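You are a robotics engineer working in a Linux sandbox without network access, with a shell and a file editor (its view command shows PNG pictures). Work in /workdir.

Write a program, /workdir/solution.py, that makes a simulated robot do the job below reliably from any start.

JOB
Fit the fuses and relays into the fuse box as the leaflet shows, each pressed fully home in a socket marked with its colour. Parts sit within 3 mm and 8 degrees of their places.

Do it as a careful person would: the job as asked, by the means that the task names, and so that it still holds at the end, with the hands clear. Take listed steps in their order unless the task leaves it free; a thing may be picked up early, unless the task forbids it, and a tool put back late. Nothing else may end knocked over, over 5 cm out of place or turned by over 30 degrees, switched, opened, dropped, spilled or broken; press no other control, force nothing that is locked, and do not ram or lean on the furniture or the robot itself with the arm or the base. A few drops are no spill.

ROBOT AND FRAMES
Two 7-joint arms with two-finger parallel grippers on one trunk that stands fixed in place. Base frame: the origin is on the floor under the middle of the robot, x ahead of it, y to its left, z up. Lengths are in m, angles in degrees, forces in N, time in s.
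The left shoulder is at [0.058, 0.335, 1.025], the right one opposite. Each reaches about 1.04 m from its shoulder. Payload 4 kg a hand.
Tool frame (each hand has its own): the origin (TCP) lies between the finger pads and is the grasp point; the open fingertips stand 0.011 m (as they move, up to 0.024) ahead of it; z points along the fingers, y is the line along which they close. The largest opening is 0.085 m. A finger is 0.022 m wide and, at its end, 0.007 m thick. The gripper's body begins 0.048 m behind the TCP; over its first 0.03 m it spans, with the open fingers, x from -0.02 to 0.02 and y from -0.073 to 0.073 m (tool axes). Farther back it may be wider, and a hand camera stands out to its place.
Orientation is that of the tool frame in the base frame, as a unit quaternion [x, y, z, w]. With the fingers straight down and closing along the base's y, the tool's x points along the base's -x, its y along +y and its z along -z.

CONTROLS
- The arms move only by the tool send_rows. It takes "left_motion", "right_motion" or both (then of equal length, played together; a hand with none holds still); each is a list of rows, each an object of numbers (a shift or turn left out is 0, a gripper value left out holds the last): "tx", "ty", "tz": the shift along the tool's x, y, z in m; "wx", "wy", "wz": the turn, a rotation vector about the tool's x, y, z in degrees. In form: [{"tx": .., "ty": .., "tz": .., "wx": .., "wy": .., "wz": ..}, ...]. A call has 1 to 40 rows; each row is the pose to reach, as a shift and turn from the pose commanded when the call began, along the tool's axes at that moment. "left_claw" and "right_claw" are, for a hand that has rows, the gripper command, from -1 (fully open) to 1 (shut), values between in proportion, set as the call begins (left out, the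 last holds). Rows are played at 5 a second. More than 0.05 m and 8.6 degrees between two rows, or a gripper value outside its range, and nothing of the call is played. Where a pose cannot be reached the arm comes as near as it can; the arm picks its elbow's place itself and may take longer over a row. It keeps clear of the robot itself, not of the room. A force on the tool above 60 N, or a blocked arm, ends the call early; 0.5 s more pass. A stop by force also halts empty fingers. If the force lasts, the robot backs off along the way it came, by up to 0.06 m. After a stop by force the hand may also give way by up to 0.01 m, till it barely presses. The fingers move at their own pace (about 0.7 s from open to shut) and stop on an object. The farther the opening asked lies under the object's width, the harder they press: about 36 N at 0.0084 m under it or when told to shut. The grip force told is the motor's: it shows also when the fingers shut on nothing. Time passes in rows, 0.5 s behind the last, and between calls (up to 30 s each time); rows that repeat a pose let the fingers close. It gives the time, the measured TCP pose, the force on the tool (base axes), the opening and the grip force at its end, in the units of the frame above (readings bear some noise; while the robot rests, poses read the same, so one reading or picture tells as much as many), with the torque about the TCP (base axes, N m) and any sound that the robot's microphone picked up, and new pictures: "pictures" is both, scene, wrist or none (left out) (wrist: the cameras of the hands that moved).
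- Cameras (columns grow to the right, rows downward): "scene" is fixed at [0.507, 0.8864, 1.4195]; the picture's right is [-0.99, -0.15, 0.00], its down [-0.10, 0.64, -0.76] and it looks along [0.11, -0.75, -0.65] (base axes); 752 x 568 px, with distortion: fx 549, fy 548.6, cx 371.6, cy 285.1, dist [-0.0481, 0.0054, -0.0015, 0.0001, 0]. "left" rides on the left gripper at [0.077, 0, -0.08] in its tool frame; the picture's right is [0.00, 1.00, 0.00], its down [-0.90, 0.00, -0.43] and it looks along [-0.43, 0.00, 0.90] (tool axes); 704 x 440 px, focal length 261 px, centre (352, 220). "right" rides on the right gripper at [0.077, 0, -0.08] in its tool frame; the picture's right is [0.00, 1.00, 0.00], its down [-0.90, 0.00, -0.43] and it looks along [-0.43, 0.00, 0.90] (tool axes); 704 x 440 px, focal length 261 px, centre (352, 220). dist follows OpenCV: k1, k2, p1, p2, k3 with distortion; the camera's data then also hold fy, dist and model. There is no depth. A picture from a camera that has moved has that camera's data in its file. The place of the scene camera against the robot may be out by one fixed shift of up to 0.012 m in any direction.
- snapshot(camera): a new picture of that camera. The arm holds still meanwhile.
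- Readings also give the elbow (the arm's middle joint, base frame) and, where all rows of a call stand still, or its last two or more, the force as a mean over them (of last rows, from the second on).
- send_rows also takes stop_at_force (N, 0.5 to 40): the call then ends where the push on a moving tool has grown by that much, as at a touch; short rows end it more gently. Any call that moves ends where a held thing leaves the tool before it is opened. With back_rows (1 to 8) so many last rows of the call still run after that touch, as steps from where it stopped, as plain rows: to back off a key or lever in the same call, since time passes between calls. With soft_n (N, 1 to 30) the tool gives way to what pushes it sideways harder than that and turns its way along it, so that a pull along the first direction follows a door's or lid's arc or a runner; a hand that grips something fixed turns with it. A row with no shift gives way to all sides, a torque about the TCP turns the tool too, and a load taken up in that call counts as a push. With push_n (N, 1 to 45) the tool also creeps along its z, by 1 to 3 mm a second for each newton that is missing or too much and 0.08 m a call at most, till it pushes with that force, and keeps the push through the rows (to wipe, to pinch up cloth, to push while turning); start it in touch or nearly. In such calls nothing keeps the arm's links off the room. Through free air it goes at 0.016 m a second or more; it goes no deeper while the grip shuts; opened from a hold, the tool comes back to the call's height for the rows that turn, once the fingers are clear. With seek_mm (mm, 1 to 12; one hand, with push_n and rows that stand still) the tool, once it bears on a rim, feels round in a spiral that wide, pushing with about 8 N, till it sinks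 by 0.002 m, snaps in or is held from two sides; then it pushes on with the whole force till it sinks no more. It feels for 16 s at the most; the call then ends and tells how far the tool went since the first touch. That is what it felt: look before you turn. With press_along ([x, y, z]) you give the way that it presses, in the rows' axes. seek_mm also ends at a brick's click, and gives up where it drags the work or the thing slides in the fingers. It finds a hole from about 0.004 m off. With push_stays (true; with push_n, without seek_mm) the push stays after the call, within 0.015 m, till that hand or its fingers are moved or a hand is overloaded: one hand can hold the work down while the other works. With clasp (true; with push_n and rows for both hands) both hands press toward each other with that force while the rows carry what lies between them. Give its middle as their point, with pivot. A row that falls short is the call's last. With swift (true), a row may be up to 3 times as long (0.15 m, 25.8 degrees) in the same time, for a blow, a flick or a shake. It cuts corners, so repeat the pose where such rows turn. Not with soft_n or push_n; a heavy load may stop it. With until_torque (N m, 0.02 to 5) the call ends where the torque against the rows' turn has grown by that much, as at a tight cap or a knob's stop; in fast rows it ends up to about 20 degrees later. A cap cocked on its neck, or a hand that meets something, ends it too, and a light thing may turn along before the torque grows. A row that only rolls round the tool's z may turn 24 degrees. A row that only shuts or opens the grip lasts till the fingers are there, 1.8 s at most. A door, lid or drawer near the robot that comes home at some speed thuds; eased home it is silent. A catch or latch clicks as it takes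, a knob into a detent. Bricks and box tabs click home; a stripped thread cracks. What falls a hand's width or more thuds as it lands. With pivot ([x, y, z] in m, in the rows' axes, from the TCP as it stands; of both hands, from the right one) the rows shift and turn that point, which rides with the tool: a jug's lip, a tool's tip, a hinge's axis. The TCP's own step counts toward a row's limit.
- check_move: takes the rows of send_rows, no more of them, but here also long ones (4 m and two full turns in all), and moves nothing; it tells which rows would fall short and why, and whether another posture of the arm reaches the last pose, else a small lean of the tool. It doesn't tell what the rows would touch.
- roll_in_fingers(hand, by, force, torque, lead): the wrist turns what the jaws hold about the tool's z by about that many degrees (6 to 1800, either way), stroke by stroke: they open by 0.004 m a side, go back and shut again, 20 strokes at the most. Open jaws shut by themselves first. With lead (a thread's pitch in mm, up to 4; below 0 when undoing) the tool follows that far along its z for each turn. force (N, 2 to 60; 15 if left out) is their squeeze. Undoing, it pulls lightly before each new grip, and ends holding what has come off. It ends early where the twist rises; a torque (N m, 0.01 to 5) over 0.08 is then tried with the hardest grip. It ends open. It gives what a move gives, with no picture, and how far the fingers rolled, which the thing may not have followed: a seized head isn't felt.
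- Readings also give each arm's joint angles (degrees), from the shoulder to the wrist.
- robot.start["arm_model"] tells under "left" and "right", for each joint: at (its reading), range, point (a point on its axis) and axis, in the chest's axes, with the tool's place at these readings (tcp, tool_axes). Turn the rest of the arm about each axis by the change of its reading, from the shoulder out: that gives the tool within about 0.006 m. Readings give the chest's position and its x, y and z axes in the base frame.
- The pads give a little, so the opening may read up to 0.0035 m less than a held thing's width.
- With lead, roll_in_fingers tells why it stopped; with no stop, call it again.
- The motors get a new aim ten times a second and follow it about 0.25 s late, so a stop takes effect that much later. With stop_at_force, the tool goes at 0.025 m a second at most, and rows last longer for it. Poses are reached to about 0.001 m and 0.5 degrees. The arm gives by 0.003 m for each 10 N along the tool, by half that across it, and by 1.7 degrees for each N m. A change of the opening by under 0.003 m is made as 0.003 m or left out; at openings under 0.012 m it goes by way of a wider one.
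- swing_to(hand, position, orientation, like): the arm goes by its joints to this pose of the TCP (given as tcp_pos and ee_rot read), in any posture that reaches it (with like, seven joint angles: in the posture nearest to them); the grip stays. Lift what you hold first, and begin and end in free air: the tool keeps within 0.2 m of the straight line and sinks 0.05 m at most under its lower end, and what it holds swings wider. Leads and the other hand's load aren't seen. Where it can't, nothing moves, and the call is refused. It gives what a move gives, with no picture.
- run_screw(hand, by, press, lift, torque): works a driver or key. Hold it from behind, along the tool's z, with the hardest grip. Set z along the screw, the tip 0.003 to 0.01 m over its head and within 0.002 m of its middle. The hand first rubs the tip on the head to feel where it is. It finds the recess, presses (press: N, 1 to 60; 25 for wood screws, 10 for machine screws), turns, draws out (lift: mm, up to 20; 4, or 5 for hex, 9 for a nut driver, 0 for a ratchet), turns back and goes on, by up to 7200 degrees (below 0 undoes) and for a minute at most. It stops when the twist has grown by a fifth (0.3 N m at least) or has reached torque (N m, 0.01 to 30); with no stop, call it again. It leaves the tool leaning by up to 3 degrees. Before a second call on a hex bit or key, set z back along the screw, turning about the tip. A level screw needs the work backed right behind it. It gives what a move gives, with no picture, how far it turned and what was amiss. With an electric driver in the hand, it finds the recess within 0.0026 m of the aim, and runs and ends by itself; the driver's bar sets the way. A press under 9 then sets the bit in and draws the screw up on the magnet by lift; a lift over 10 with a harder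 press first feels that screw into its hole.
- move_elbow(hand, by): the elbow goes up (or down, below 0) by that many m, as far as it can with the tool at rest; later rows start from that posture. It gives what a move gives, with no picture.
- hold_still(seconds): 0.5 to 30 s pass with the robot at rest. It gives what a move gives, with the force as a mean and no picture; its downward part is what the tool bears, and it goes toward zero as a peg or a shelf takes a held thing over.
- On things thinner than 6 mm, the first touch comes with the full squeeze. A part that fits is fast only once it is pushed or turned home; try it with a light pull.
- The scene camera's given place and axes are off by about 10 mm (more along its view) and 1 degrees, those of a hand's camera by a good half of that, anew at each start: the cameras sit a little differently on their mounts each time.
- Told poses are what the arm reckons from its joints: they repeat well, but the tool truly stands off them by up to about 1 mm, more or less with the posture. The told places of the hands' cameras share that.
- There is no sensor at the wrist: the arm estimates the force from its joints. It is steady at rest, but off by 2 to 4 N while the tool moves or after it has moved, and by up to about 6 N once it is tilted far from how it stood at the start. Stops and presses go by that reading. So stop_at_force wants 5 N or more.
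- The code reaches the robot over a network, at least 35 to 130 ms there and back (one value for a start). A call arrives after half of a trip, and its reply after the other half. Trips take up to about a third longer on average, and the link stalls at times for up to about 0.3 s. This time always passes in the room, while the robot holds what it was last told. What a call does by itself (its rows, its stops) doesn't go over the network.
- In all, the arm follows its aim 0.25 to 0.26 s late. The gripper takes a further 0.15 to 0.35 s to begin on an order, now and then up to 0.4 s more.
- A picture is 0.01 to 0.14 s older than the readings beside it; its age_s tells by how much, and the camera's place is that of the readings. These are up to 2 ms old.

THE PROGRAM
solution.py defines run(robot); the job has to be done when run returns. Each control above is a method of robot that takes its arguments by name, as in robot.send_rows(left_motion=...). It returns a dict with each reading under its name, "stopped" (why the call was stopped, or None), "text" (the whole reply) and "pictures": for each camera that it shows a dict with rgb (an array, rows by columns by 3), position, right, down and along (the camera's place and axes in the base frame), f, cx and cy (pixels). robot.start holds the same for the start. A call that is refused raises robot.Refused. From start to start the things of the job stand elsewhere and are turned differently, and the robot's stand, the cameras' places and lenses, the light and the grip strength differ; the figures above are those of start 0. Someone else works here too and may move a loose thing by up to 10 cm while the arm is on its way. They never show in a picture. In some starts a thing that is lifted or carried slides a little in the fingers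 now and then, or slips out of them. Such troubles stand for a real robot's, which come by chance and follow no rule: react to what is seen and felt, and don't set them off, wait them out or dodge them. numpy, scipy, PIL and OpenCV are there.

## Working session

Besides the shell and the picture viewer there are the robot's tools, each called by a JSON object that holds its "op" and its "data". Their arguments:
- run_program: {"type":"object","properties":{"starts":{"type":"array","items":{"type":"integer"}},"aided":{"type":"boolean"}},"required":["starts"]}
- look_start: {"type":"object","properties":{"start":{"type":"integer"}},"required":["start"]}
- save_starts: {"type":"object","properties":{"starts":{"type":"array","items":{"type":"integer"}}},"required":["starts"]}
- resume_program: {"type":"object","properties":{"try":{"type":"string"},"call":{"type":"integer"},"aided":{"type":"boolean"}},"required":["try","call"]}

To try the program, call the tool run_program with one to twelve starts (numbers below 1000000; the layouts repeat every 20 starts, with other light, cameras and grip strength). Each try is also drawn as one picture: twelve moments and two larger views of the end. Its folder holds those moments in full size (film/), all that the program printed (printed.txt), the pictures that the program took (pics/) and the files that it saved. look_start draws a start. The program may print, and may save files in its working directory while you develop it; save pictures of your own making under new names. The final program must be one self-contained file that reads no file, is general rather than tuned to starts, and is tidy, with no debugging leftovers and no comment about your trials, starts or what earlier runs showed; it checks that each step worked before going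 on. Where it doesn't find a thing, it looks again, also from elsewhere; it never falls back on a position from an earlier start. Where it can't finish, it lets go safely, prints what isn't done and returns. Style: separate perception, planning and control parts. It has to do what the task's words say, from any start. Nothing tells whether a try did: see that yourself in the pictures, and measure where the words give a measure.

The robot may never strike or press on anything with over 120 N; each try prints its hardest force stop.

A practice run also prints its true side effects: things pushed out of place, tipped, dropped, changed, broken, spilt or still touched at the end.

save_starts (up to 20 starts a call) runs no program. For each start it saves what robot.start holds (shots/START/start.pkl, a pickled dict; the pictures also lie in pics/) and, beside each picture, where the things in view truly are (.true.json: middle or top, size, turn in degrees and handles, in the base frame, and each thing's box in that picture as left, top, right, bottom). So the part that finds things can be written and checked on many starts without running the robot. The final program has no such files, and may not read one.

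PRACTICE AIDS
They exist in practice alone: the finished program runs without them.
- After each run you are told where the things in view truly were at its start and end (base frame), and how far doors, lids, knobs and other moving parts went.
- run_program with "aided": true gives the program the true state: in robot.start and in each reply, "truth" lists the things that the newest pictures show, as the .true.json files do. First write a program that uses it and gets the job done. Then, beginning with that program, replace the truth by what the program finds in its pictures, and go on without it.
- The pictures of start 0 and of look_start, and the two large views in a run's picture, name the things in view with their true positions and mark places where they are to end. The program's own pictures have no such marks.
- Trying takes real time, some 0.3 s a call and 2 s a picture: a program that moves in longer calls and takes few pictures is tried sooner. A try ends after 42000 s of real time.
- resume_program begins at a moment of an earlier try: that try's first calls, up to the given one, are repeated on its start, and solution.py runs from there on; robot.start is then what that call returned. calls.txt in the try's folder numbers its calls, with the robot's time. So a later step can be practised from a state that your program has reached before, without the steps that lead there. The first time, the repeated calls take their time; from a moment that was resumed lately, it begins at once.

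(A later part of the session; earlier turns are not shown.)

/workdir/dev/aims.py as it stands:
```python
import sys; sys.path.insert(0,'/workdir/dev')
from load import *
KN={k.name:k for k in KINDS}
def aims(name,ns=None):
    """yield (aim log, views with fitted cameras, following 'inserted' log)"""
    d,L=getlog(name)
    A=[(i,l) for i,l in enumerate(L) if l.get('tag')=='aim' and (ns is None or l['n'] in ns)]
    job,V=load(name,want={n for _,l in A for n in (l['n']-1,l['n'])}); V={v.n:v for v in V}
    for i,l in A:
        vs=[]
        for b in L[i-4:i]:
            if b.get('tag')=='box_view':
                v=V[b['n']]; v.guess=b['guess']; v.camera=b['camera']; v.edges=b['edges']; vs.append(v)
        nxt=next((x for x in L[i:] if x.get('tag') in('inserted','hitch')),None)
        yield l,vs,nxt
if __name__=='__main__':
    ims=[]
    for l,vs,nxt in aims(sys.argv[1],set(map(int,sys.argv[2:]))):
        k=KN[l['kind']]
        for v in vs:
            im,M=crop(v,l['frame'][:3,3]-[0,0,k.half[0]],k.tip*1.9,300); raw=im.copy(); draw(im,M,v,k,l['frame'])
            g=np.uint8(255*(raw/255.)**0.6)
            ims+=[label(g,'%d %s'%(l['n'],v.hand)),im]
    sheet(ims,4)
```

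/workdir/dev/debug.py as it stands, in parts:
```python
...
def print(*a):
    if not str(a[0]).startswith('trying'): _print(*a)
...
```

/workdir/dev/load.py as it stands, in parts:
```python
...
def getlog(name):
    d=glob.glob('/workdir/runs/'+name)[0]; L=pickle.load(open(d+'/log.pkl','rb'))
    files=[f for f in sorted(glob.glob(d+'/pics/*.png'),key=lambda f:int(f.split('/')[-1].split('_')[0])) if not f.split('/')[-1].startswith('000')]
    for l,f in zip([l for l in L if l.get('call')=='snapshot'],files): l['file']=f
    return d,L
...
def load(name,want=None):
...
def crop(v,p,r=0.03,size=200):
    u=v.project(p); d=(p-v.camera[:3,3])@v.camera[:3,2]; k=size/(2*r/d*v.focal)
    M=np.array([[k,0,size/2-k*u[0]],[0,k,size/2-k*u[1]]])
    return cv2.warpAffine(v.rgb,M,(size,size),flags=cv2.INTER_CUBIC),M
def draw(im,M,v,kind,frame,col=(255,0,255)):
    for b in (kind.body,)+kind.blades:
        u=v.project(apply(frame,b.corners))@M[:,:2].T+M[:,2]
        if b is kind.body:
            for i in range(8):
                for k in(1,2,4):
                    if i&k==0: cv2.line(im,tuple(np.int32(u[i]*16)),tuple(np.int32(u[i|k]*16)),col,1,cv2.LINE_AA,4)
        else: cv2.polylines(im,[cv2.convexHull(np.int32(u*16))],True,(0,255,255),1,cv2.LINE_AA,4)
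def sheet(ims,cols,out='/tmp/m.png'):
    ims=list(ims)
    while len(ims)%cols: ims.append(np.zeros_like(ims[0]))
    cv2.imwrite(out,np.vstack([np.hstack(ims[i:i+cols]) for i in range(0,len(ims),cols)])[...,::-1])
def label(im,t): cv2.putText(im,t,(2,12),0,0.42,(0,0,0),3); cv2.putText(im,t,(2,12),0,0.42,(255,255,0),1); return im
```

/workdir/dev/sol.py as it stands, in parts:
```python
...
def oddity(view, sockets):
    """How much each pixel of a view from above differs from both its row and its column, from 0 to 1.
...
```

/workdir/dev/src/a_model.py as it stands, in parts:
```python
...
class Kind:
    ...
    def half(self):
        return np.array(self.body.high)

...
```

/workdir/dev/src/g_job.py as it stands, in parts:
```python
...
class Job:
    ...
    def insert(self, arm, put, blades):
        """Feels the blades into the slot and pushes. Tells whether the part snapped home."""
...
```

View /tmp/m.png

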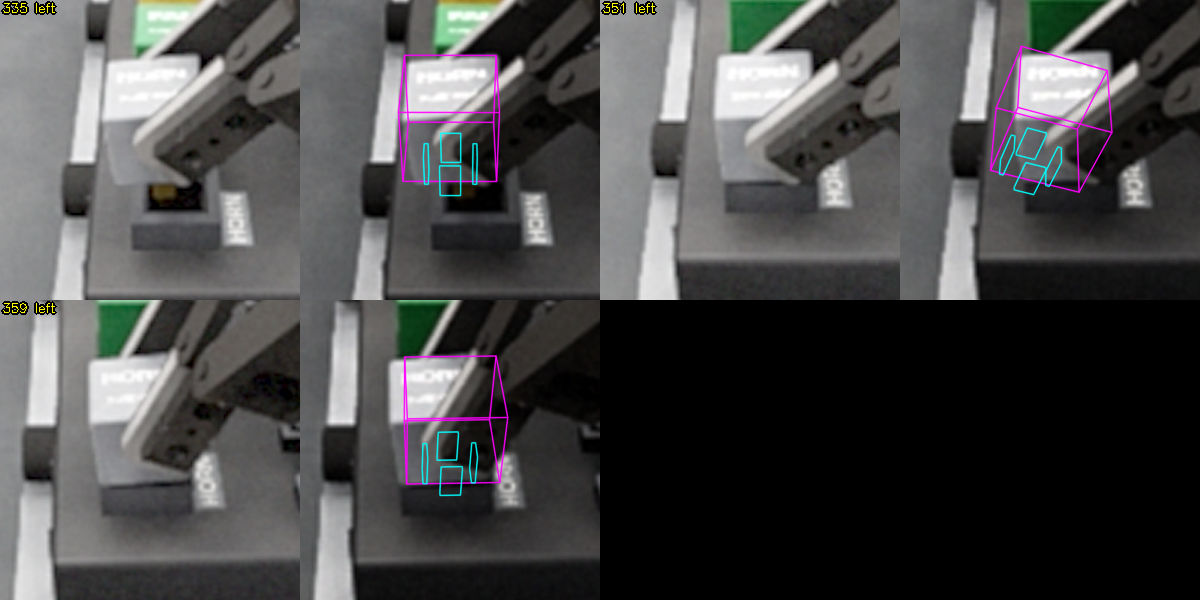

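```bash
cd /workdir && export OMP_NUM_THREADS=1 OPENBLAS_NUM_THREADS=1 && python3 dev/show.py 014_start9 196 272 | grep -v -e '# seed' -e '# survey' -e snap | cut -c1-230
```

```text
196 send_ l 4 t 256.3 [734.  150.  864.4] F [-1.6 -1.5 -2.5] w 32.8 q [ 15  44  -9  88  54  21 114] {}  
   # box_view {'hand': 'left', 'guess': 'T[-54.1  28.  104.1]', 'camera': 'T[-54.   27.3 103.4]', 'edges': '38'}
   # learn {'hand': 'left', 'state': '[-0.  0.  0.  0. -0.  0.  0. -0.  0.  0.  0.  0.  0. -0. -0.  0.  0. -0. -0.]', 'guessed': 'T[-693.3 -114.6 -792.5]'}
   # box_view {'hand': 'right', 'guess': 'T[  57.  -163.   190.5]', 'camera': 'T[  57.5 -162.9  190.9]', 'edges': '197'}
   # learn {'hand': 'right', 'state': '[ 0.  0.  0. -0.  0. -0.  0. -0.  0.  0.  0.  0. -0. -0. -0.  0. -0. -0.  0.]', 'guessed': 'T[-693.3 -114.6 -792.5]'}
   # seated {'result': '(np.float64(0.0006043535644231698), np.float64(0.7283331106391434))'}
   # plan {'what': 'move', 'part': 'grey relay', 'hand': 'right', 'pick': 'T[ 118.9 -240.1  -13.4]', 'put': 'T[ -20.  -468.8  -17.4]', 'merit': np.float64(-1.0848)}
   # note {'text': 'ELBOWr54'}
199 move_ r 0 t 259.9 [745.1  14.9 882.2] F [0.  0.6 1.2] w 85.3 q [ -1  79 -16  41 -63  73 115] {'hand': 'right', 'by': 0.3}  
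200 check right 22 every row is in reach
201 send_ r 20 t 264.8 [ 779.2 -167.5  816.9] F [-0.7  1.   3. ] w 35.6 q [ 45  68  58  63 -40  47 -30] {'right_claw': 0.16}  
   # note {'text': 'ELBOWr52'}
203 move_ r 0 t 267.8 [ 779.4 -167.5  817.3] F [-0.7  1.2  1.6] w 35.6 q [ 30  59  18  62  12  42 -60] {'hand': 'right', 'by': 0.3}  
204 check right 7 every row is in reach
205 send_ r 6 t 269.8 [ 806.9 -120.2  809. ] F [-1.2  2.   2.2] w 35.6 q [ 31  66  17  47  11  51 -61] {'right_claw': 0.16}  
   # hover {'kind': 'relay', 'colour': 'grey', 'old': 'T[ 126.6 -244.4  -25.1]', 'frame': 'T[ 118.1 -254.1  -14.4]', 'share': np.float64(0.0184), 'moved': '(np.float64(16.688636785798554), np.float64(90.53451972836625))', 'paint':
   # hitch {'why': 'the grey relay is not where it was seen'}
207 send_ r 4 t 271.5 [ 806.7 -120.1  849.4] F [-1.2  1.2  0.9] w 35.6 q [ 30  64  17  45  11  55 -59] {}  
208 check right 6 every row is in reach
209 send_ r 6 t 273.5 [721.3 -71.1 819. ] F [-0.9  1.4  2.3] w 3.2 q [ 28  52   5  73  14  33 -37] {'right_claw': 0.91}  
211 check right 5 every row is in reach
212 send_ r 5 t 275.5 [ 709.7 -163.6  819.8] F [-0.6  1.   2.4] w 3.2 q [ 19  48   2  84  14  26 -29] {'right_claw': 0.91}  
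214 check right 4 every row is in reach
215 send_ r 4 t 277.4 [ 733.7 -202.8  819.2] F [-0.6  1.   2.7] w 3.2 q [ 13  49  -1  81  14  27 -24] {'right_claw': 0.91}  
217 check right 4 every row is in reach
218 send_ r 4 t 279.2 [ 733.  -133.1  819.5] F [-0.7  1.1  1.3] w 3.2 q [ 21  51   2  76  13  30 -30] {'right_claw': 0.91}  
220 check right 5 every row is in reach
221 send_ r 5 t 281.2 [733.6 -52.6 818.9] F [0.  1.4 3. ] w 3.2 q [ 28  55   3  68  15  36 -38] {'right_claw': 0.91}  
   # parts {'parts': "[('relay', array([[ 0.2, -1. , -0. ,  0.2],\n       [ 1. ,  0.2,  0. , -0.2],\n       [-0. , -0. ,  1. , -0. ],\n       [ 0. ,  0. ,  0. ,  1. ]]), np.float64(0.70", 'area': '((np.float64(0.001570742383524115
   # hitch {'why': 'there is no way to take the grey relay'}
223 send_ r 4 t 296.6 [734.2 -52.6 859.8] F [-1.3  0.6  1.2] w 3.2 q [ 28  52   2  66  14  41 -36] {}  
224 check right 5 every row is in reach
225 send_ r 5 t 298.4 [ 732.4 -142.1  819. ] F [0.5 2.3 1.6] w 3.2 q [ 19  50   1  77  15  29 -30] {'right_claw': 0.91}  
227 check right 4 every row is in reach
228 send_ r 4 t 300.2 [733.8 -80.2 818.6] F [0.  0.6 1.6] w 3.2 q [ 26  53   3  71  14  34 -35] {'right_claw': 0.91}  
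230 check left 23 every row is in reach
231 send_ l 23 t 305.9 [419.4 499.5 980.6] F [ 0.4 -0.7 -1.4] w 32.8 q [-55  11 -19 112 -18  50  73] {}  
232 check right 7 every row is in reach
233 send_ r 7 t 308.0 [734.8  10.5 842.4] F [-7.4 -0.4 26.7] w 3.6 q [ 33  57   4  59  14  42 -40] {'right_claw': 0.91}  
   # hitch {'why': 'the right arm did not get where it was sent (out of reach)'}
234 send_ r 4 t 309.4 [734.6   6.7 859.3] F [-0.1  0.5  0.5] w 3.2 q [ 33  56   4  56  13  47 -39] {}  
   # hitch {'why': 'there is no way to take the grey relay'}
235 send_ r 4 t 311.5 [734.2   6.3 899.6] F [0.7 1.7 2.4] w 3.2 q [ 33  54   4  54  13  52 -38] {}  
236 check right 7 every row is in reach
237 send_ r 7 t 313.8 [733.9   0.4 818.8] F [-0.5 -0.1  2.8] w 3.2 q [ 33  58   5  60  13  41 -40] {'right_claw': 0.91}  
239 check right 7 every row is in reach
240 send_ r 7 t 316.2 [733.7   5.8 841.7] F [-10.9  -3.8  27.2] w 2.7 q [ 34  56   5  60  13  42 -40] {'right_claw': 0.91}  
   # hitch {'why': 'the right arm did not get where it was sent (out of reach)'}
241 send_ r 4 t 317.6 [734.    4.5 859.8] F [0.5 0.  1.5] w 3.2 q [ 34  56   5  57  13  47 -39] {}  
   # hitch {'why': 'there is no way to take the grey relay'}
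242 send_ r 4 t 319.6 [734.    4.9 899.3] F [-0.4  0.9  1.7] w 3.2 q [ 34  54   4  54  12  52 -37] {}  
243 check right 5 every row is in reach
244 send_ r 5 t 321.5 [733.2 -76.6 818.8] F [-0.2  1.2  3.1] w 3.2 q [ 26  53   2  71  16  34 -37] {'right_claw': 0.91}  
246 check right 4 every row is in reach
247 send_ r 4 t 323.3 [ 733.3 -142.   819.6] F [-0.2  1.7  1.9] w 3.2 q [ 19  51   0  77  16  30 -31] {'right_claw': 0.91}  
249 check right 3 every row is in reach
250 send_ r 3 t 324.9 [733.9 -97.5 819.3] F [-0.8  0.1  2.7] w 3.2 q [ 24  52   2  73  15  33 -35] {'right_claw': 0.91}  
252 check right 8 every row is in reach
253 send_ r 8 t 327.7 [732.7  -4.7 819.1] F [-0.6  1.3  2.7] w 3.2 q [ 33  58   4  61  15  41 -41] {'right_claw': 0.91}  
255 check right 7 every row is in reach
256 send_ r 7 t 330.1 [734.6  10.8 841.7] F [-10.7  -3.6  27.6] w 4.4 q [ 34  57   4  58  14  43 -41] {'right_claw': 0.91}  
   # hitch {'why': 'the right arm did not get where it was sent (out of reach)'}
257 send_ r 4 t 331.5 [734.3   8.6 858.8] F [0.3 1.6 1.6] w 3.2 q [ 33  56   4  56  14  47 -40] {}  
   # hitch {'why': 'there is no way to take the grey relay'}
258 send_ r 4 t 333.6 [734.5   8.2 899.5] F [-0.9  1.   1.3] w 3.2 q [ 33  54   3  53  13  52 -38] {}  
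259 check right 6 every row is in reach
260 send_ r 6 t 335.6 [ 733.  -105.1  818.9] F [-0.2  1.3  2.7] w 3.2 q [ 24  52   3  74  14  32 -33] {'right_claw': 0.91}  
262 check right 8 every row is in reach
263 send_ r 8 t 338.3 [734.1 -11.9 819.6] F [-1.3  1.   2.7] w 3.2 q [ 32  57   5  62  13  40 -39] {'right_claw': 0.91}  
265 check right 7 every row is in reach
266 send_ r 7 t 341.3 [733.2  15.5 848.8] F [-13.7  -3.4  34.8] w 0.0 q [ 34  57   5  58  13  44 -40] {'right_claw': 0.91}  
   # hitch {'why': 'the right arm did not get where it was sent (out of reach)'}
267 send_ r 4 t 342.7 [733.3  12.4 855.1] F [-1.   1.7  1.8] w 4.0 q [ 34  57   4  56  12  47 -39] {} stopped in row 4 (right hand): the held thing left the tool; the commanded pose is now the measured one 
   # hitch {'why': 'there is no way to take the grey relay'}
268 send_ r 4 t 344.8 [733.7  12.5 895.4] F [-0.9  0.5  2.2] w 4.0 q [ 34  54   4  53  12  52 -37] {}  
269 check right 7 every row is in reach
270 send_ r 7 t 347.6 [734.2  17.9 849.2] F [-11.8  -4.8  33.6] w 0.0 q [ 35  57   6  57  12  44 -40] {'right_claw': 0.91}  
   # hitch {'why': 'the right arm did not get where it was sent (out of reach)'}
271 send_ r 4 t 349.0 [734.   15.6 858.3] F [-0.3  1.6  1.5] w 3.6 q [ 34  57   5  55  12  48 -39] {} stopped in row 4 (right hand): the held thing left the tool; the commanded pose is now the measured one 
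   # hitch {'why': 'there is no way to take the grey relay'}
272 send_ r 4 t 351.1 [733.6  15.7 899. ] F [ 0.   0.6 -0.1] w 3.6 q [ 34  55   5  52  12  53 -38] {}  
```

View /workdir/runs/014_start9/film.png

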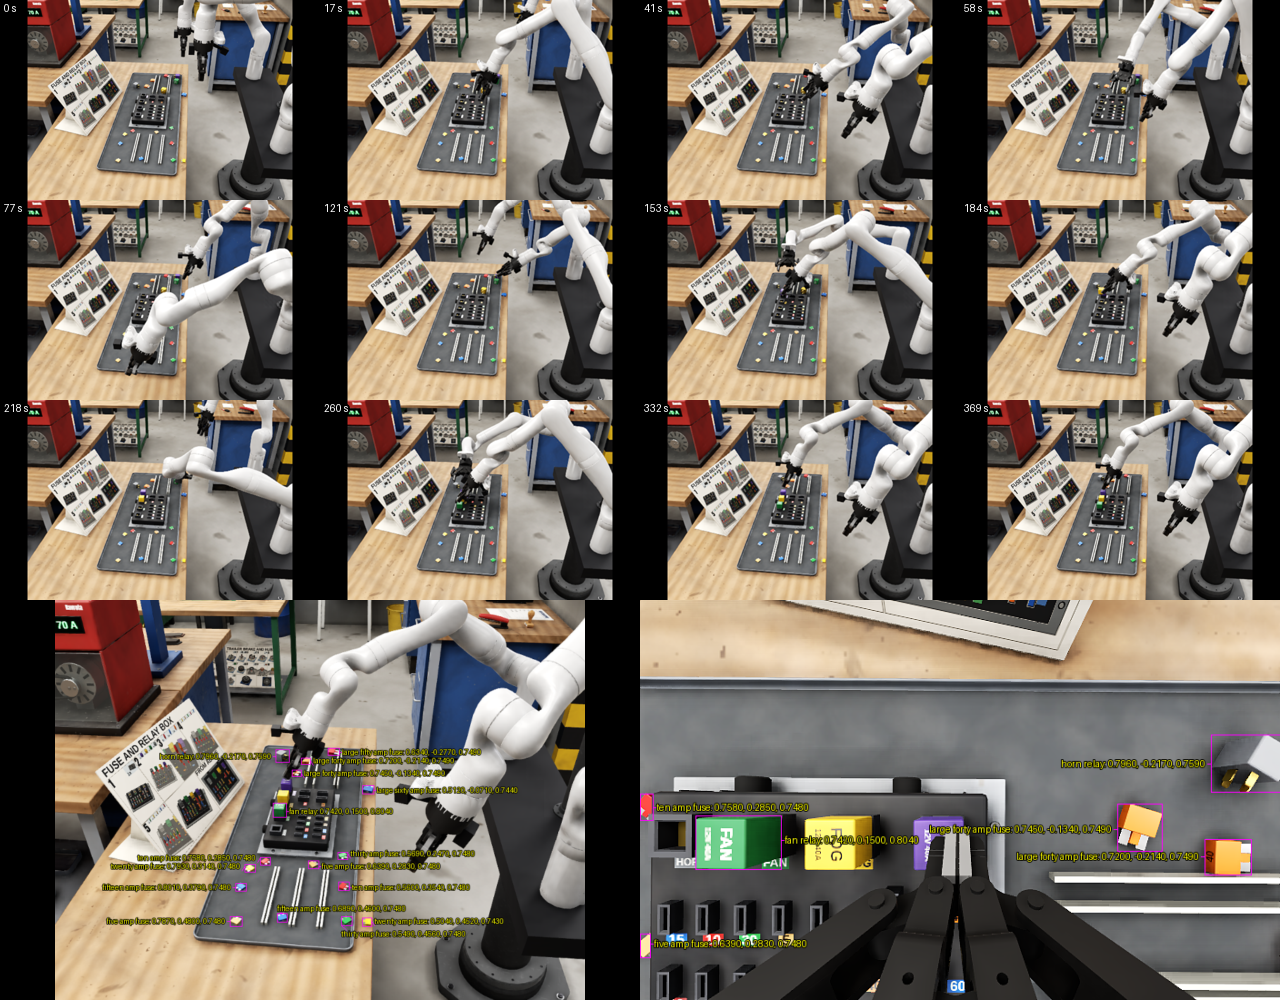

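```bash
cd /workdir && export OMP_NUM_THREADS=1 OPENBLAS_NUM_THREADS=1 && cat > /tmp/a.py <<'E'
import sys; sys.path.insert(0,'/workdir/dev')
from load import *
d,L=getlog('014_start9')
for l in L:
    if 206<=l['n']<=222:
        if l.get('tag')=='seed': print('seed',l['spot']*1e3,round(l['strength'],2),np.round(l['fits'],2).tolist(),l['views'])
        if l.get('tag')=='parts': print([(p[0],p[4],p[1][:3,3]*1e3,round(p[2],2),np.round(p[3],2)) for p in l['parts'] if p[0]=='relay'])
job,V=load('014_start9',want={210,213,216,219,222})
ims=[]
for v in V:
    o=oddity(v,job.sockets); ims+=[cv2.resize(v.rgb,None,fx=.6,fy=.6)]
ims.append(cv2.resize(np.uint8(np.dstack([oddity(V[2],job.sockets)]*3)*255),None,fx=.6,fy=.6))
sheet(ims,3)
E
python3 /tmp/a.py; for s in 0 2; do echo ===== $s; python3 dev/evs.py 014_start$s | grep -e HITCH -e BLOCKED -e STOP -e PRESS -e DRAG| cut -c1-900; done
```

```text
seed [  35.6 -321.4  -21. ] 1.06 [[-4.86, 0.38], [65.91, 0.74], [2.75, 0.42]] 4
seed [  59.6 -255.4  -21. ] 1.01 [[-8.97, 0.35], [86.18, 0.85], [-6.23, 0.35]] 4
seed [  99.6 -333.4  -34. ] 0.97 [[84.99, 0.7], [6.68, 0.43], [2.76, 0.42]] 4
seed [ 199.6 -191.4  -26. ] 0.78 [[18.16, 0.7], [14.65, 0.54], [9.23, 0.47]] 3
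seed [  83.6 -123.4  -34. ] 0.66 [[1.43, 0.42], [2.31, 0.43], [-1.08, 0.4]] 4
seed [  81.6 -135.4  -21. ] 0.49 [[-18.38, 0.3], [1.93, 0.42], [0.92, 0.42]] 4
seed [ 199.6 -205.4  -26. ] 0.47 [[4.54, 0.43], [13.06, 0.67], [5.26, 0.5]] 3
seed [ 101.6 -309.4  -34. ] 0.44 [[-21.69, 0.26], [-0.56, 0.4], [-2.86, 0.37]] 4
seed [  27.6 -307.4  -34. ] 0.44 [[-12.75, 0.32], [66.17, 0.74], [13.91, 0.58]] 3
seed [   1.6 -369.4  -21. ] 0.43 [[-15.45, 0.3], [2.34, 0.43], [25.78, 0.73]] 4
seed [  21.6 -369.4  -34. ] 0.43 [[-14.94, 0.3], [9.81, 0.46], [24.11, 0.7]] 4
seed [ 189.6 -199.4  -26. ] 0.42 [[2.8, 0.42], [15.24, 0.53], [4.26, 0.54]] 4
seed [ 199.6 -179.4  -39. ] 0.41 [[9.81, 0.51], [13.07, 0.61], [9.09, 0.49]] 4
seed [   1.6 -211.4  -21. ] 0.41 [[-2.85, 0.38], [4.7, 0.43], [9.01, 0.53]] 2
seed [ 199.6 -217.4  -26. ] 0.38 [[-5.56, 0.31], [-0.32, 0.37], [-9.03, 0.4]] 3
seed [  11.6 -363.4  -21. ] 0.37 [[-10.47, 0.32], [-4.84, 0.38], [24.11, 0.7]] 4
seed [  93.6 -129.4  -34. ] 0.37 [[-14.28, 0.3], [-0.38, 0.41], [-1.84, 0.39]] 4
seed [  21.6 -357.4  -21. ] 0.36 [[-14.23, 0.31], [9.82, 0.46], [24.2, 0.7]] 4
seed [  89.6 -143.4  -21. ] 0.36 [[-7.6, 0.36], [-0.18, 0.41], [-1.97, 0.39]] 4
[('relay', 'grey', array([ 222.1, -182.3,  -30.1]), np.float64(0.7), np.complex64(0.11+0.08j))]
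===== 0
121 FIT purple relay l (78 253 -16)[h-60 t54 up>h0 t36 dn] SWING hov0.14 16.4mm 90d HITCH@137 the purple relay is not where it was seen SURVEY@153:18 
280 MOVE grey relay r (-117 -208 -13)[h-148 t0 dn>h-123 t0 dn] hov0.68 0.6mm 0d low z0.8 w27.9/27.8 STOP@292 HITCH@292 the right arm did not get where it was sent (stopped in row 7 (right h SURVEY@308:15 
324 FIT grey relay r (49 -309 -13)[h-60 t42 dn>h0 t48 up] hov0.60 0.6mm 1d low z0.3 w27.9/27.8 r36 l82 aim@343 0.68 (1.3 -0.2 1.7)(-0.0 -11.5 0.0) 7.0:0 7.5:5 7.5:9 7.5:12 7.5:15 7.5:19 7.5:22 7.5:25 7.7:28 STOP@356 8.4:3 BLOCKED miss(0.9 -0.2 5.4) r31 l39 aim@358 0.70 (-0.4 -0.0 0.1)(-0.0 -0.1 0.0) at(0.6 -0.5 5.8) r61 l190 seat 3.5 0.39 2.4:2 2.8:7 2.9:10 2.9:15 3.0:19 3.1:21 3.2:26 3.2:31 3.2:35 3.3:38 STOP@378 3.2:4 PRESS(2.3 0.1 8.7) HITCH@379 the grey relay is not home in its socket SURVEY@394:14 SURVEY@442:15 HITCH@442 there is no way to take the grey relay SURVEY@457:15 HITCH@457 there is no way to take the grey relay SURVEY@473:15 HITCH@473 there is no way to take the grey relay SURVEY@489:15 HITCH@489 there is no way to take the grey relay SURVEY@505:15 HITCH@505 there is no way to take the grey relay SURVEY@521:15 HITCH@521 there is no way to take the grey relay SURVEY@537:15 
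1210 FIT blue fuse l (-125 135 -18)[h-90 t60 up>h-90 t30 dn] ELBOWl71 hov0.79 0.2mm 0d low z0.9 w0.0/19.0 HITCH@1222 the fingers did not shut on the blue fuse as planned
===== 2
93 DRAG green fuse l (117 77 -8)[h-60 t25 up>h-60 t25 up] ELBOWl53 hov0.83 0.8mm 1d low z0.3 drag(13.4 -20.4 1.0) SURVEY@119:18 
135 DRAG blue large fuse r (110 -91 -4)[h60 t25 up>h60 t25 up] hov0.83 0.4mm 0d low z0.3 drag(13.3 19.7 0.9) SURVEY@160:18 
160 MOVE purple relay r (-108 -184 1)[h-105 t12 up>h-0 t12 up] ELBOWr60 hov0.15 17.1mm 90d HITCH@167 the purple relay is not where it was seen SURVEY@184:18 
391 FIT grey relay r (-71 -405 -3)[h34 t60 up>h0 t30 dn] hov0.76 1.0mm 0d low z0.4 w28.0/27.8 r141 l25 aim@410 0.67 (1.4 -0.0 6.0)(-0.0 0.0 -0.0) 4.0:4 4.8:7 5.4:9 7.1:12 7.2:14 8.0:17 8.4:21 8.9:25 10.4:27 10.5:31 STOP@424 10.7:3 BLOCKED miss(-1.1 0.2 1.9) r133 l27 aim@426 0.61 (-3.7 0.3 -1.5)(0.0 -0.3 -0.0) at(-2.9 0.4 5.9) 0.0:2 ~-0.1:2 BLOCKED miss(-2.0 -0.5 6.5) r143 lNone aim@434 0.44 (1.7 0.0 6.6)(0.0 -0.2 0.0) at(4.2 0.7 4.7) STOP@435 -0.0:1 ~-0.1:2 BLOCKED miss(-2.7 2.3 5.7) r79 lNone aim@442 0.47 (-0.1 0.0 -0.4)(0.0 -0.2 0.0) at(-1.6 1.9 7.7) STOP@445 0.3:8 ~0.2:6 BLOCKED miss(-4.1 1.6 8.3) rNone lNone HITCH@450 the box's labels were not seen lai z11.4 ELBOWr51 ELBOWr54 SURVEY@548:15 
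548 FIT grey relay r (-84 -398 -0)[h32 t32 dn>h0 t42 up] hov0.72 1.0mm 1d low z0.8 w28.4/27.8 r52 l87 aim@565 0.66 (0.1 -0.0 0.7)(0.0 0.3 0.0) 3.7:4 ~4.4:5 5.1:9 6.0:12 6.9:14 7.3:18 7.7:21 8.2:24 8.6:28 8.9:30 10.9:31 STOP@580 12.8:3* IN miss(0.3 -0.3 0.0) r64 l134 seat 1.0 0.81 
717 DRAG blue large fuse r (115 -57 -4)[h0 t25 up>h0 t25 up] hov0.78 0.1mm 0d low z0.3 drag(24.0 1.0 1.4) SURVEY@744:11 
744 DRAG blue large fuse r (117 -49 -4)[h0 t25 up>h0 t25 up] hov0.41 11.1mm 0d HITCH@750 the blue large fuse is not where it was seen SURVEY@766:11 HITCH@766 there is no way to take the blue large fuse SURVEY@782:11 
782 DRAG blue large fuse r (115 -57 -4)[h0 t25 up>h0 t25 up] hov0.42 11.4mm 0d HITCH@788 the blue large fuse is not where it was seen SURVEY@804:11 
804 DRAG blue large fuse r (117 -49 -4)[h0 t25 up>h0 t25 up] hov0.46 11.2mm 0d HITCH@810 there is no way to take the blue large fuse SURVEY@826:11 HITCH@826 there is no way to take the blue large fuse SURVEY@842:11 HITCH@842 there is no way to take the blue large fuse SURVEY@858:11 HITCH@858 there is no way to take the blue large fuse SURVEY@874:11 HITCH@874 there is no way to take the blue large fuse SURVEY@890:11 HITCH@890 there is no way to take the blue large fuse SURVEY@906:11 HITCH@906 there is no way to take the blue large fuse SURVEY@922:11 HITCH@922 there is no way to take the blue large fuse SURVEY@938:11 HITCH@938 there is no way to take the blue large fuse SURVEY@954:11 
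954 MOVE yellow fuse l (-6 177 -15)[h161 t0 dn>h-33 t0 dn] hov0.79 0.6mm 1d low z8.9 HITCH@962 the fingers met something beside the yellow fuse
```

View /tmp/m.png

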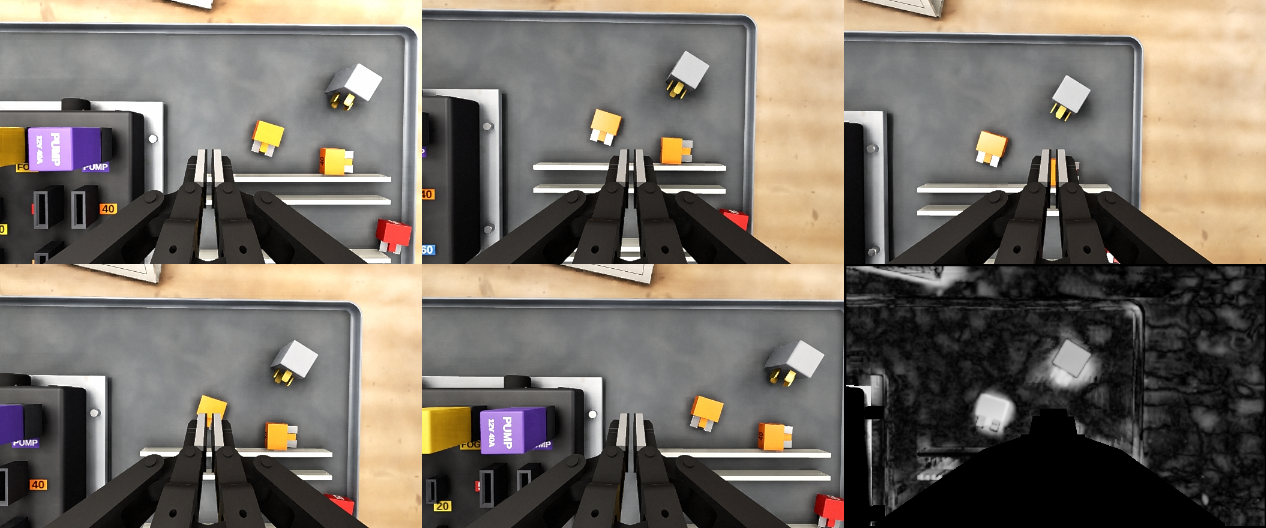

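```bash
cd /workdir && export OMP_NUM_THREADS=1 OPENBLAS_NUM_THREADS=1 && for s in 6 14 16; do echo ===== $s; python3 dev/evs.py 014_start$s | grep -e HITCH -e BLOCKED -e STOP -e PRESS -e DRAG| cut -c1-800; done
```

```text
===== 6
281 FIT grey relay r (-9 -385 -0)[h-67 t48 dn>h0 t48 up] hov0.44 2.2mm 6d HITCH@287 the grey relay is not where it was seen SURVEY@304:15 
304 FIT grey relay r (-8 -384 -5)[h-69 t54 up>h0 t42 dn] ELBOWr72 hov0.74 0.4mm 1d low z0.3 w28.1/27.8 ELBOWr20 SWING HITCH@331 the right arm refused: it found no way there; nothing moved lai z4.6 SURVEY@352:15 
352 FIT grey relay r (-9 -378 -4)[h-71 t57 up>h0 t48 dn] hov0.72 0.4mm 3d low z1.0 w28.1/27.8 ELBOWr20 SWING HITCH@376 the right arm refused: it found no way there; nothing moved lai z0.4 SURVEY@397:15 
420 FIT grey relay r (63 -312 -14)[h60 t48 dn>h0 t42 up] hov0.59 1.4mm 2d low z-0.1 w28.1/27.8 r38 l88 aim@438 0.64 (1.9 -0.2 -0.5)(0.0 -0.0 0.0) 7.5:0 10.2:3 10.6:6 11.6:7 12.6:10 13.1:13 13.8:16 14.3:18 14.4:21 16.7:22 BLOCKED miss(0.5 -1.5 -3.4) r35 l44 aim@454 0.61 (-1.4 0.1 -0.2)(0.0 -0.1 -0.0) at(-0.2 -0.2 1.2) r49 l148 seat 2.7 0.77 ELBOWl51 3.7:0 7.9:-1 7.9:3 7.8:8 7.9:11 8.2:16 8.5:19 9.5:22* PRESS*(1.2 1.4 1.8) 
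===== 14
202 FIT green relay r (-43 -292 -6)[h86 t48 dn>h0 t42 up] SWING hov0.66 1.9mm 1d low z-0.3 w28.1/27.8 r57 l113 aim@229 0.59 (2.2 -0.1 6.3)(-0.0 -21.8 0.0) 5.9:3 5.9:8 5.9:12 5.9:16 5.9:18 5.9:22 5.8:27 5.8:30 5.9:34 STOP@242 6.4:1 BLOCKED miss(2.1 0.3 6.8) r50 l127 aim@244 0.64 (1.7 0.1 -0.4)(-0.0 -0.1 0.0) at(0.7 0.9 5.2) r88 l154 seat -1.2 0.49 3.1:-0 7.1:-0 11.4:0 15.1:1 PRESS(-0.1 0.2 -3.1) HITCH@257 the green relay is not home in its socket SURVEY@274:16 
328 FIT grey relay r (-132 -249 -10)[h70 t48 dn>h0 t42 up] ELBOWr42 SWING hov0.53 1.3mm 0d low z-0.8 w28.1/27.8 r63 lNone aim@361 0.70 (4.3 0.0 4.7)(0.0 -17.8 -0.0) 3.9:4 4.2:8 4.2:12 4.3:15 4.4:18 4.4:22 4.7:25 4.7:28 STOP@373 4.7:2 BLOCKED miss(3.9 0.5 8.4) r56 l106 aim@375 0.69 (0.8 -0.0 -3.9)(0.0 17.1 -0.0) at(0.8 0.0 7.9) r96 l47 seat 4.8 0.36 2.3:3 2.7:8 2.8:11 3.2:15 3.3:20 3.4:23 3.4:27 3.5:30 3.6:34 STOP@394 4.0:5 PRESS(3.2 -0.1 8.2) HITCH@395 the grey relay is not home in its socket SURVEY@410:14 SURVEY@458:14 SURVEY@506:14 SURVEY@554:14 SURVEY@602:14 SURVEY@650:14 SURVEY@698:14 SURVEY@746:14 SURVEY@794:14 SURVEY@842:14 SURVEY@890:14 SURVEY@938:14 SURVEY@986:14 SURVEY@1034:14 SURVEY@1082:14 
1199 FIT orange large fuse r (-12 -472 -23)[h60 t60 up>h90 t30 dn] ELBOWr62 hov0.78 0.4mm 0d low z0.6 w28.1/28.2 STOP@1211 HITCH@1211 the orange large fuse slipped out of the fingers SURVEY@1228:12 SURVEY@1243:12 ELBOWl83 ELBOWl50 SURVEY@1293:12 
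1699 DRAG tan fuse l (-152 408 -8)[h-15 t25 up>h-15 t25 up] hov0.77 0.0mm 1d low z0.2 drag(22.7 -5.6 0.7) SURVEY@1721:3 
1721 DRAG tan fuse l (-154 405 -8)[h0 t25 up>h0 t25 up] hov0.62 18.0mm 92d 
1733 FIT tan fuse l (-140 389 -9)[h107 t5 dn>h-90 t30 up] hov0.65 6.8mm 15d HITCH@1739 there is no way to take the tan fuse SURVEY@1749:3 SURVEY@1797:3 HITCH@1797 there is no way to take the tan fuse SURVEY@1806:3 SURVEY@1854:3 HITCH@1854 there is no way to take the tan fuse SURVEY@1866:3 SURVEY@1914:3 
2015 MOVE red fuse l (68 164 -11)[h3 t12 up>h-0 t12 up] hov0.74 0.7mm 1d low z2.5 HITCH@2023 the fingers met something beside the red fuse SURVEY@2042:2 
===== 16
352 DRAG red large fuse r (97 -445 -9)[h-15 t25 up>h-15 t25 up] ELBOWr51 hov0.83 1.1mm 0d low z0.4 drag(24.8 -5.8 0.2) SURVEY@378:14 
473 FIT orange large fuse r (-12 -472 -23)[h60 t60 up>h90 t30 dn] ELBOWr57 ELBOWr68 hov0.77 0.0mm 0d low z0.8 w28.1/28.2 STOP@488 HITCH@488 the right arm did not get where it was sent (stopped in row 23 (right  SURVEY@506:11 SURVEY@554:11 SURVEY@602:12 
609 MOVE orange large fuse r (-164 -391 -6)[h125 t1 dn>h-90 t48 up] hov0.38 12.0mm 138d HITCH@616 the orange large fuse is not where it was seen SURVEY@629:11 SURVEY@677:11 SURVEY@725:12 
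725 DRAG blue large fuse r (-136 -395 -4)[h90 t25 up>h90 t25 up] ELBOWr60 hov0.79 0.5mm 0d low z-0.0 drag(0.9 22.6 1.1) SURVEY@748:11 SURVEY@796:11 SURVEY@844:11 SURVEY@892:11 SURVEY@940:12 
947 FIT orange large fuse r (-179 -383 -8)[h-40 t16 up>h90 t30 dn] hov0.37 9.0mm 104d HITCH@954 the orange large fuse is not where it was seen SURVEY@964:11 SURVEY@1012:12 
1019 DRAG blue large fuse r (-140 -397 -4)[h75 t25 up>h75 t25 up] ELBOWr56 hov0.57 12.4mm 1d 
1027 MOVE blue large fuse r (-136 -377 -15)[h-122 t0 dn>h-95 t0 dn] hov0.45 4.3mm 0d HITCH@1033 the blue large fuse is not where it was seen SURVEY@1046:11 SURVEY@1094:11 
1606 FIT orange large fuse r (-175 -391 -11)[h-1 t5 up>h90 t36 dn] hov0.46 9.6mm 98d HITCH@1613 there is no way to take the orange large fuse SURVEY@1626:0 SURVEY@1674:0 SURVEY@1722:0 SURVEY@1770:0 SURVEY@1818:0 SURVEY@1866:0 SURVEY@1914:0 SURVEY@1962:1 
1969 MOVE orange large fuse r (-165 -392 -7)[h31 t6 up>h-90 t54 up] hov0.36 12.4mm 139d HITCH@1976 the orange large fuse is not where it was seen SWING SURVEY@1994:0 SURVEY@2042:1 
2049 FIT orange large fuse r (-175 -388 -11)[h-1 t7 up>h90 t36 dn] ELBOWr20 SWING hov0.38 8.2mm 97d HITCH@2071 the orange large fuse is not where it was seen SURVEY@2084:0 SURVEY@2132:0
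```

```bash
cd /workdir && export OMP_NUM_THREADS=1 OPENBLAS_NUM_THREADS=1 && cat > /tmp/a.py <<'E'
import sys; sys.path.insert(0,'/workdir/dev')
from aims import *
ims=[]
for name,ns in (('014_start0',{343,358}),('014_start14',{229,244,361,375}),('014_start2',{410,426})):
    for l,vs,nxt in aims(name,ns):
        k=KN[l['kind']]
        for v in vs:
            im,M=crop(v,l['frame'][:3,3]-[0,0,k.half[0]*.5],k.tip*1.7,220); raw=im.copy(); draw(im,M,v,k,l['frame'])
            g=np.uint8(255*(raw/255.)**0.7)
            ims+=[label(g,'%s %d %s'%(name[9:],l['n'],v.hand)),im]
sheet(ims,8)
E
python3 /tmp/a.py
```

```text
(no output)
```

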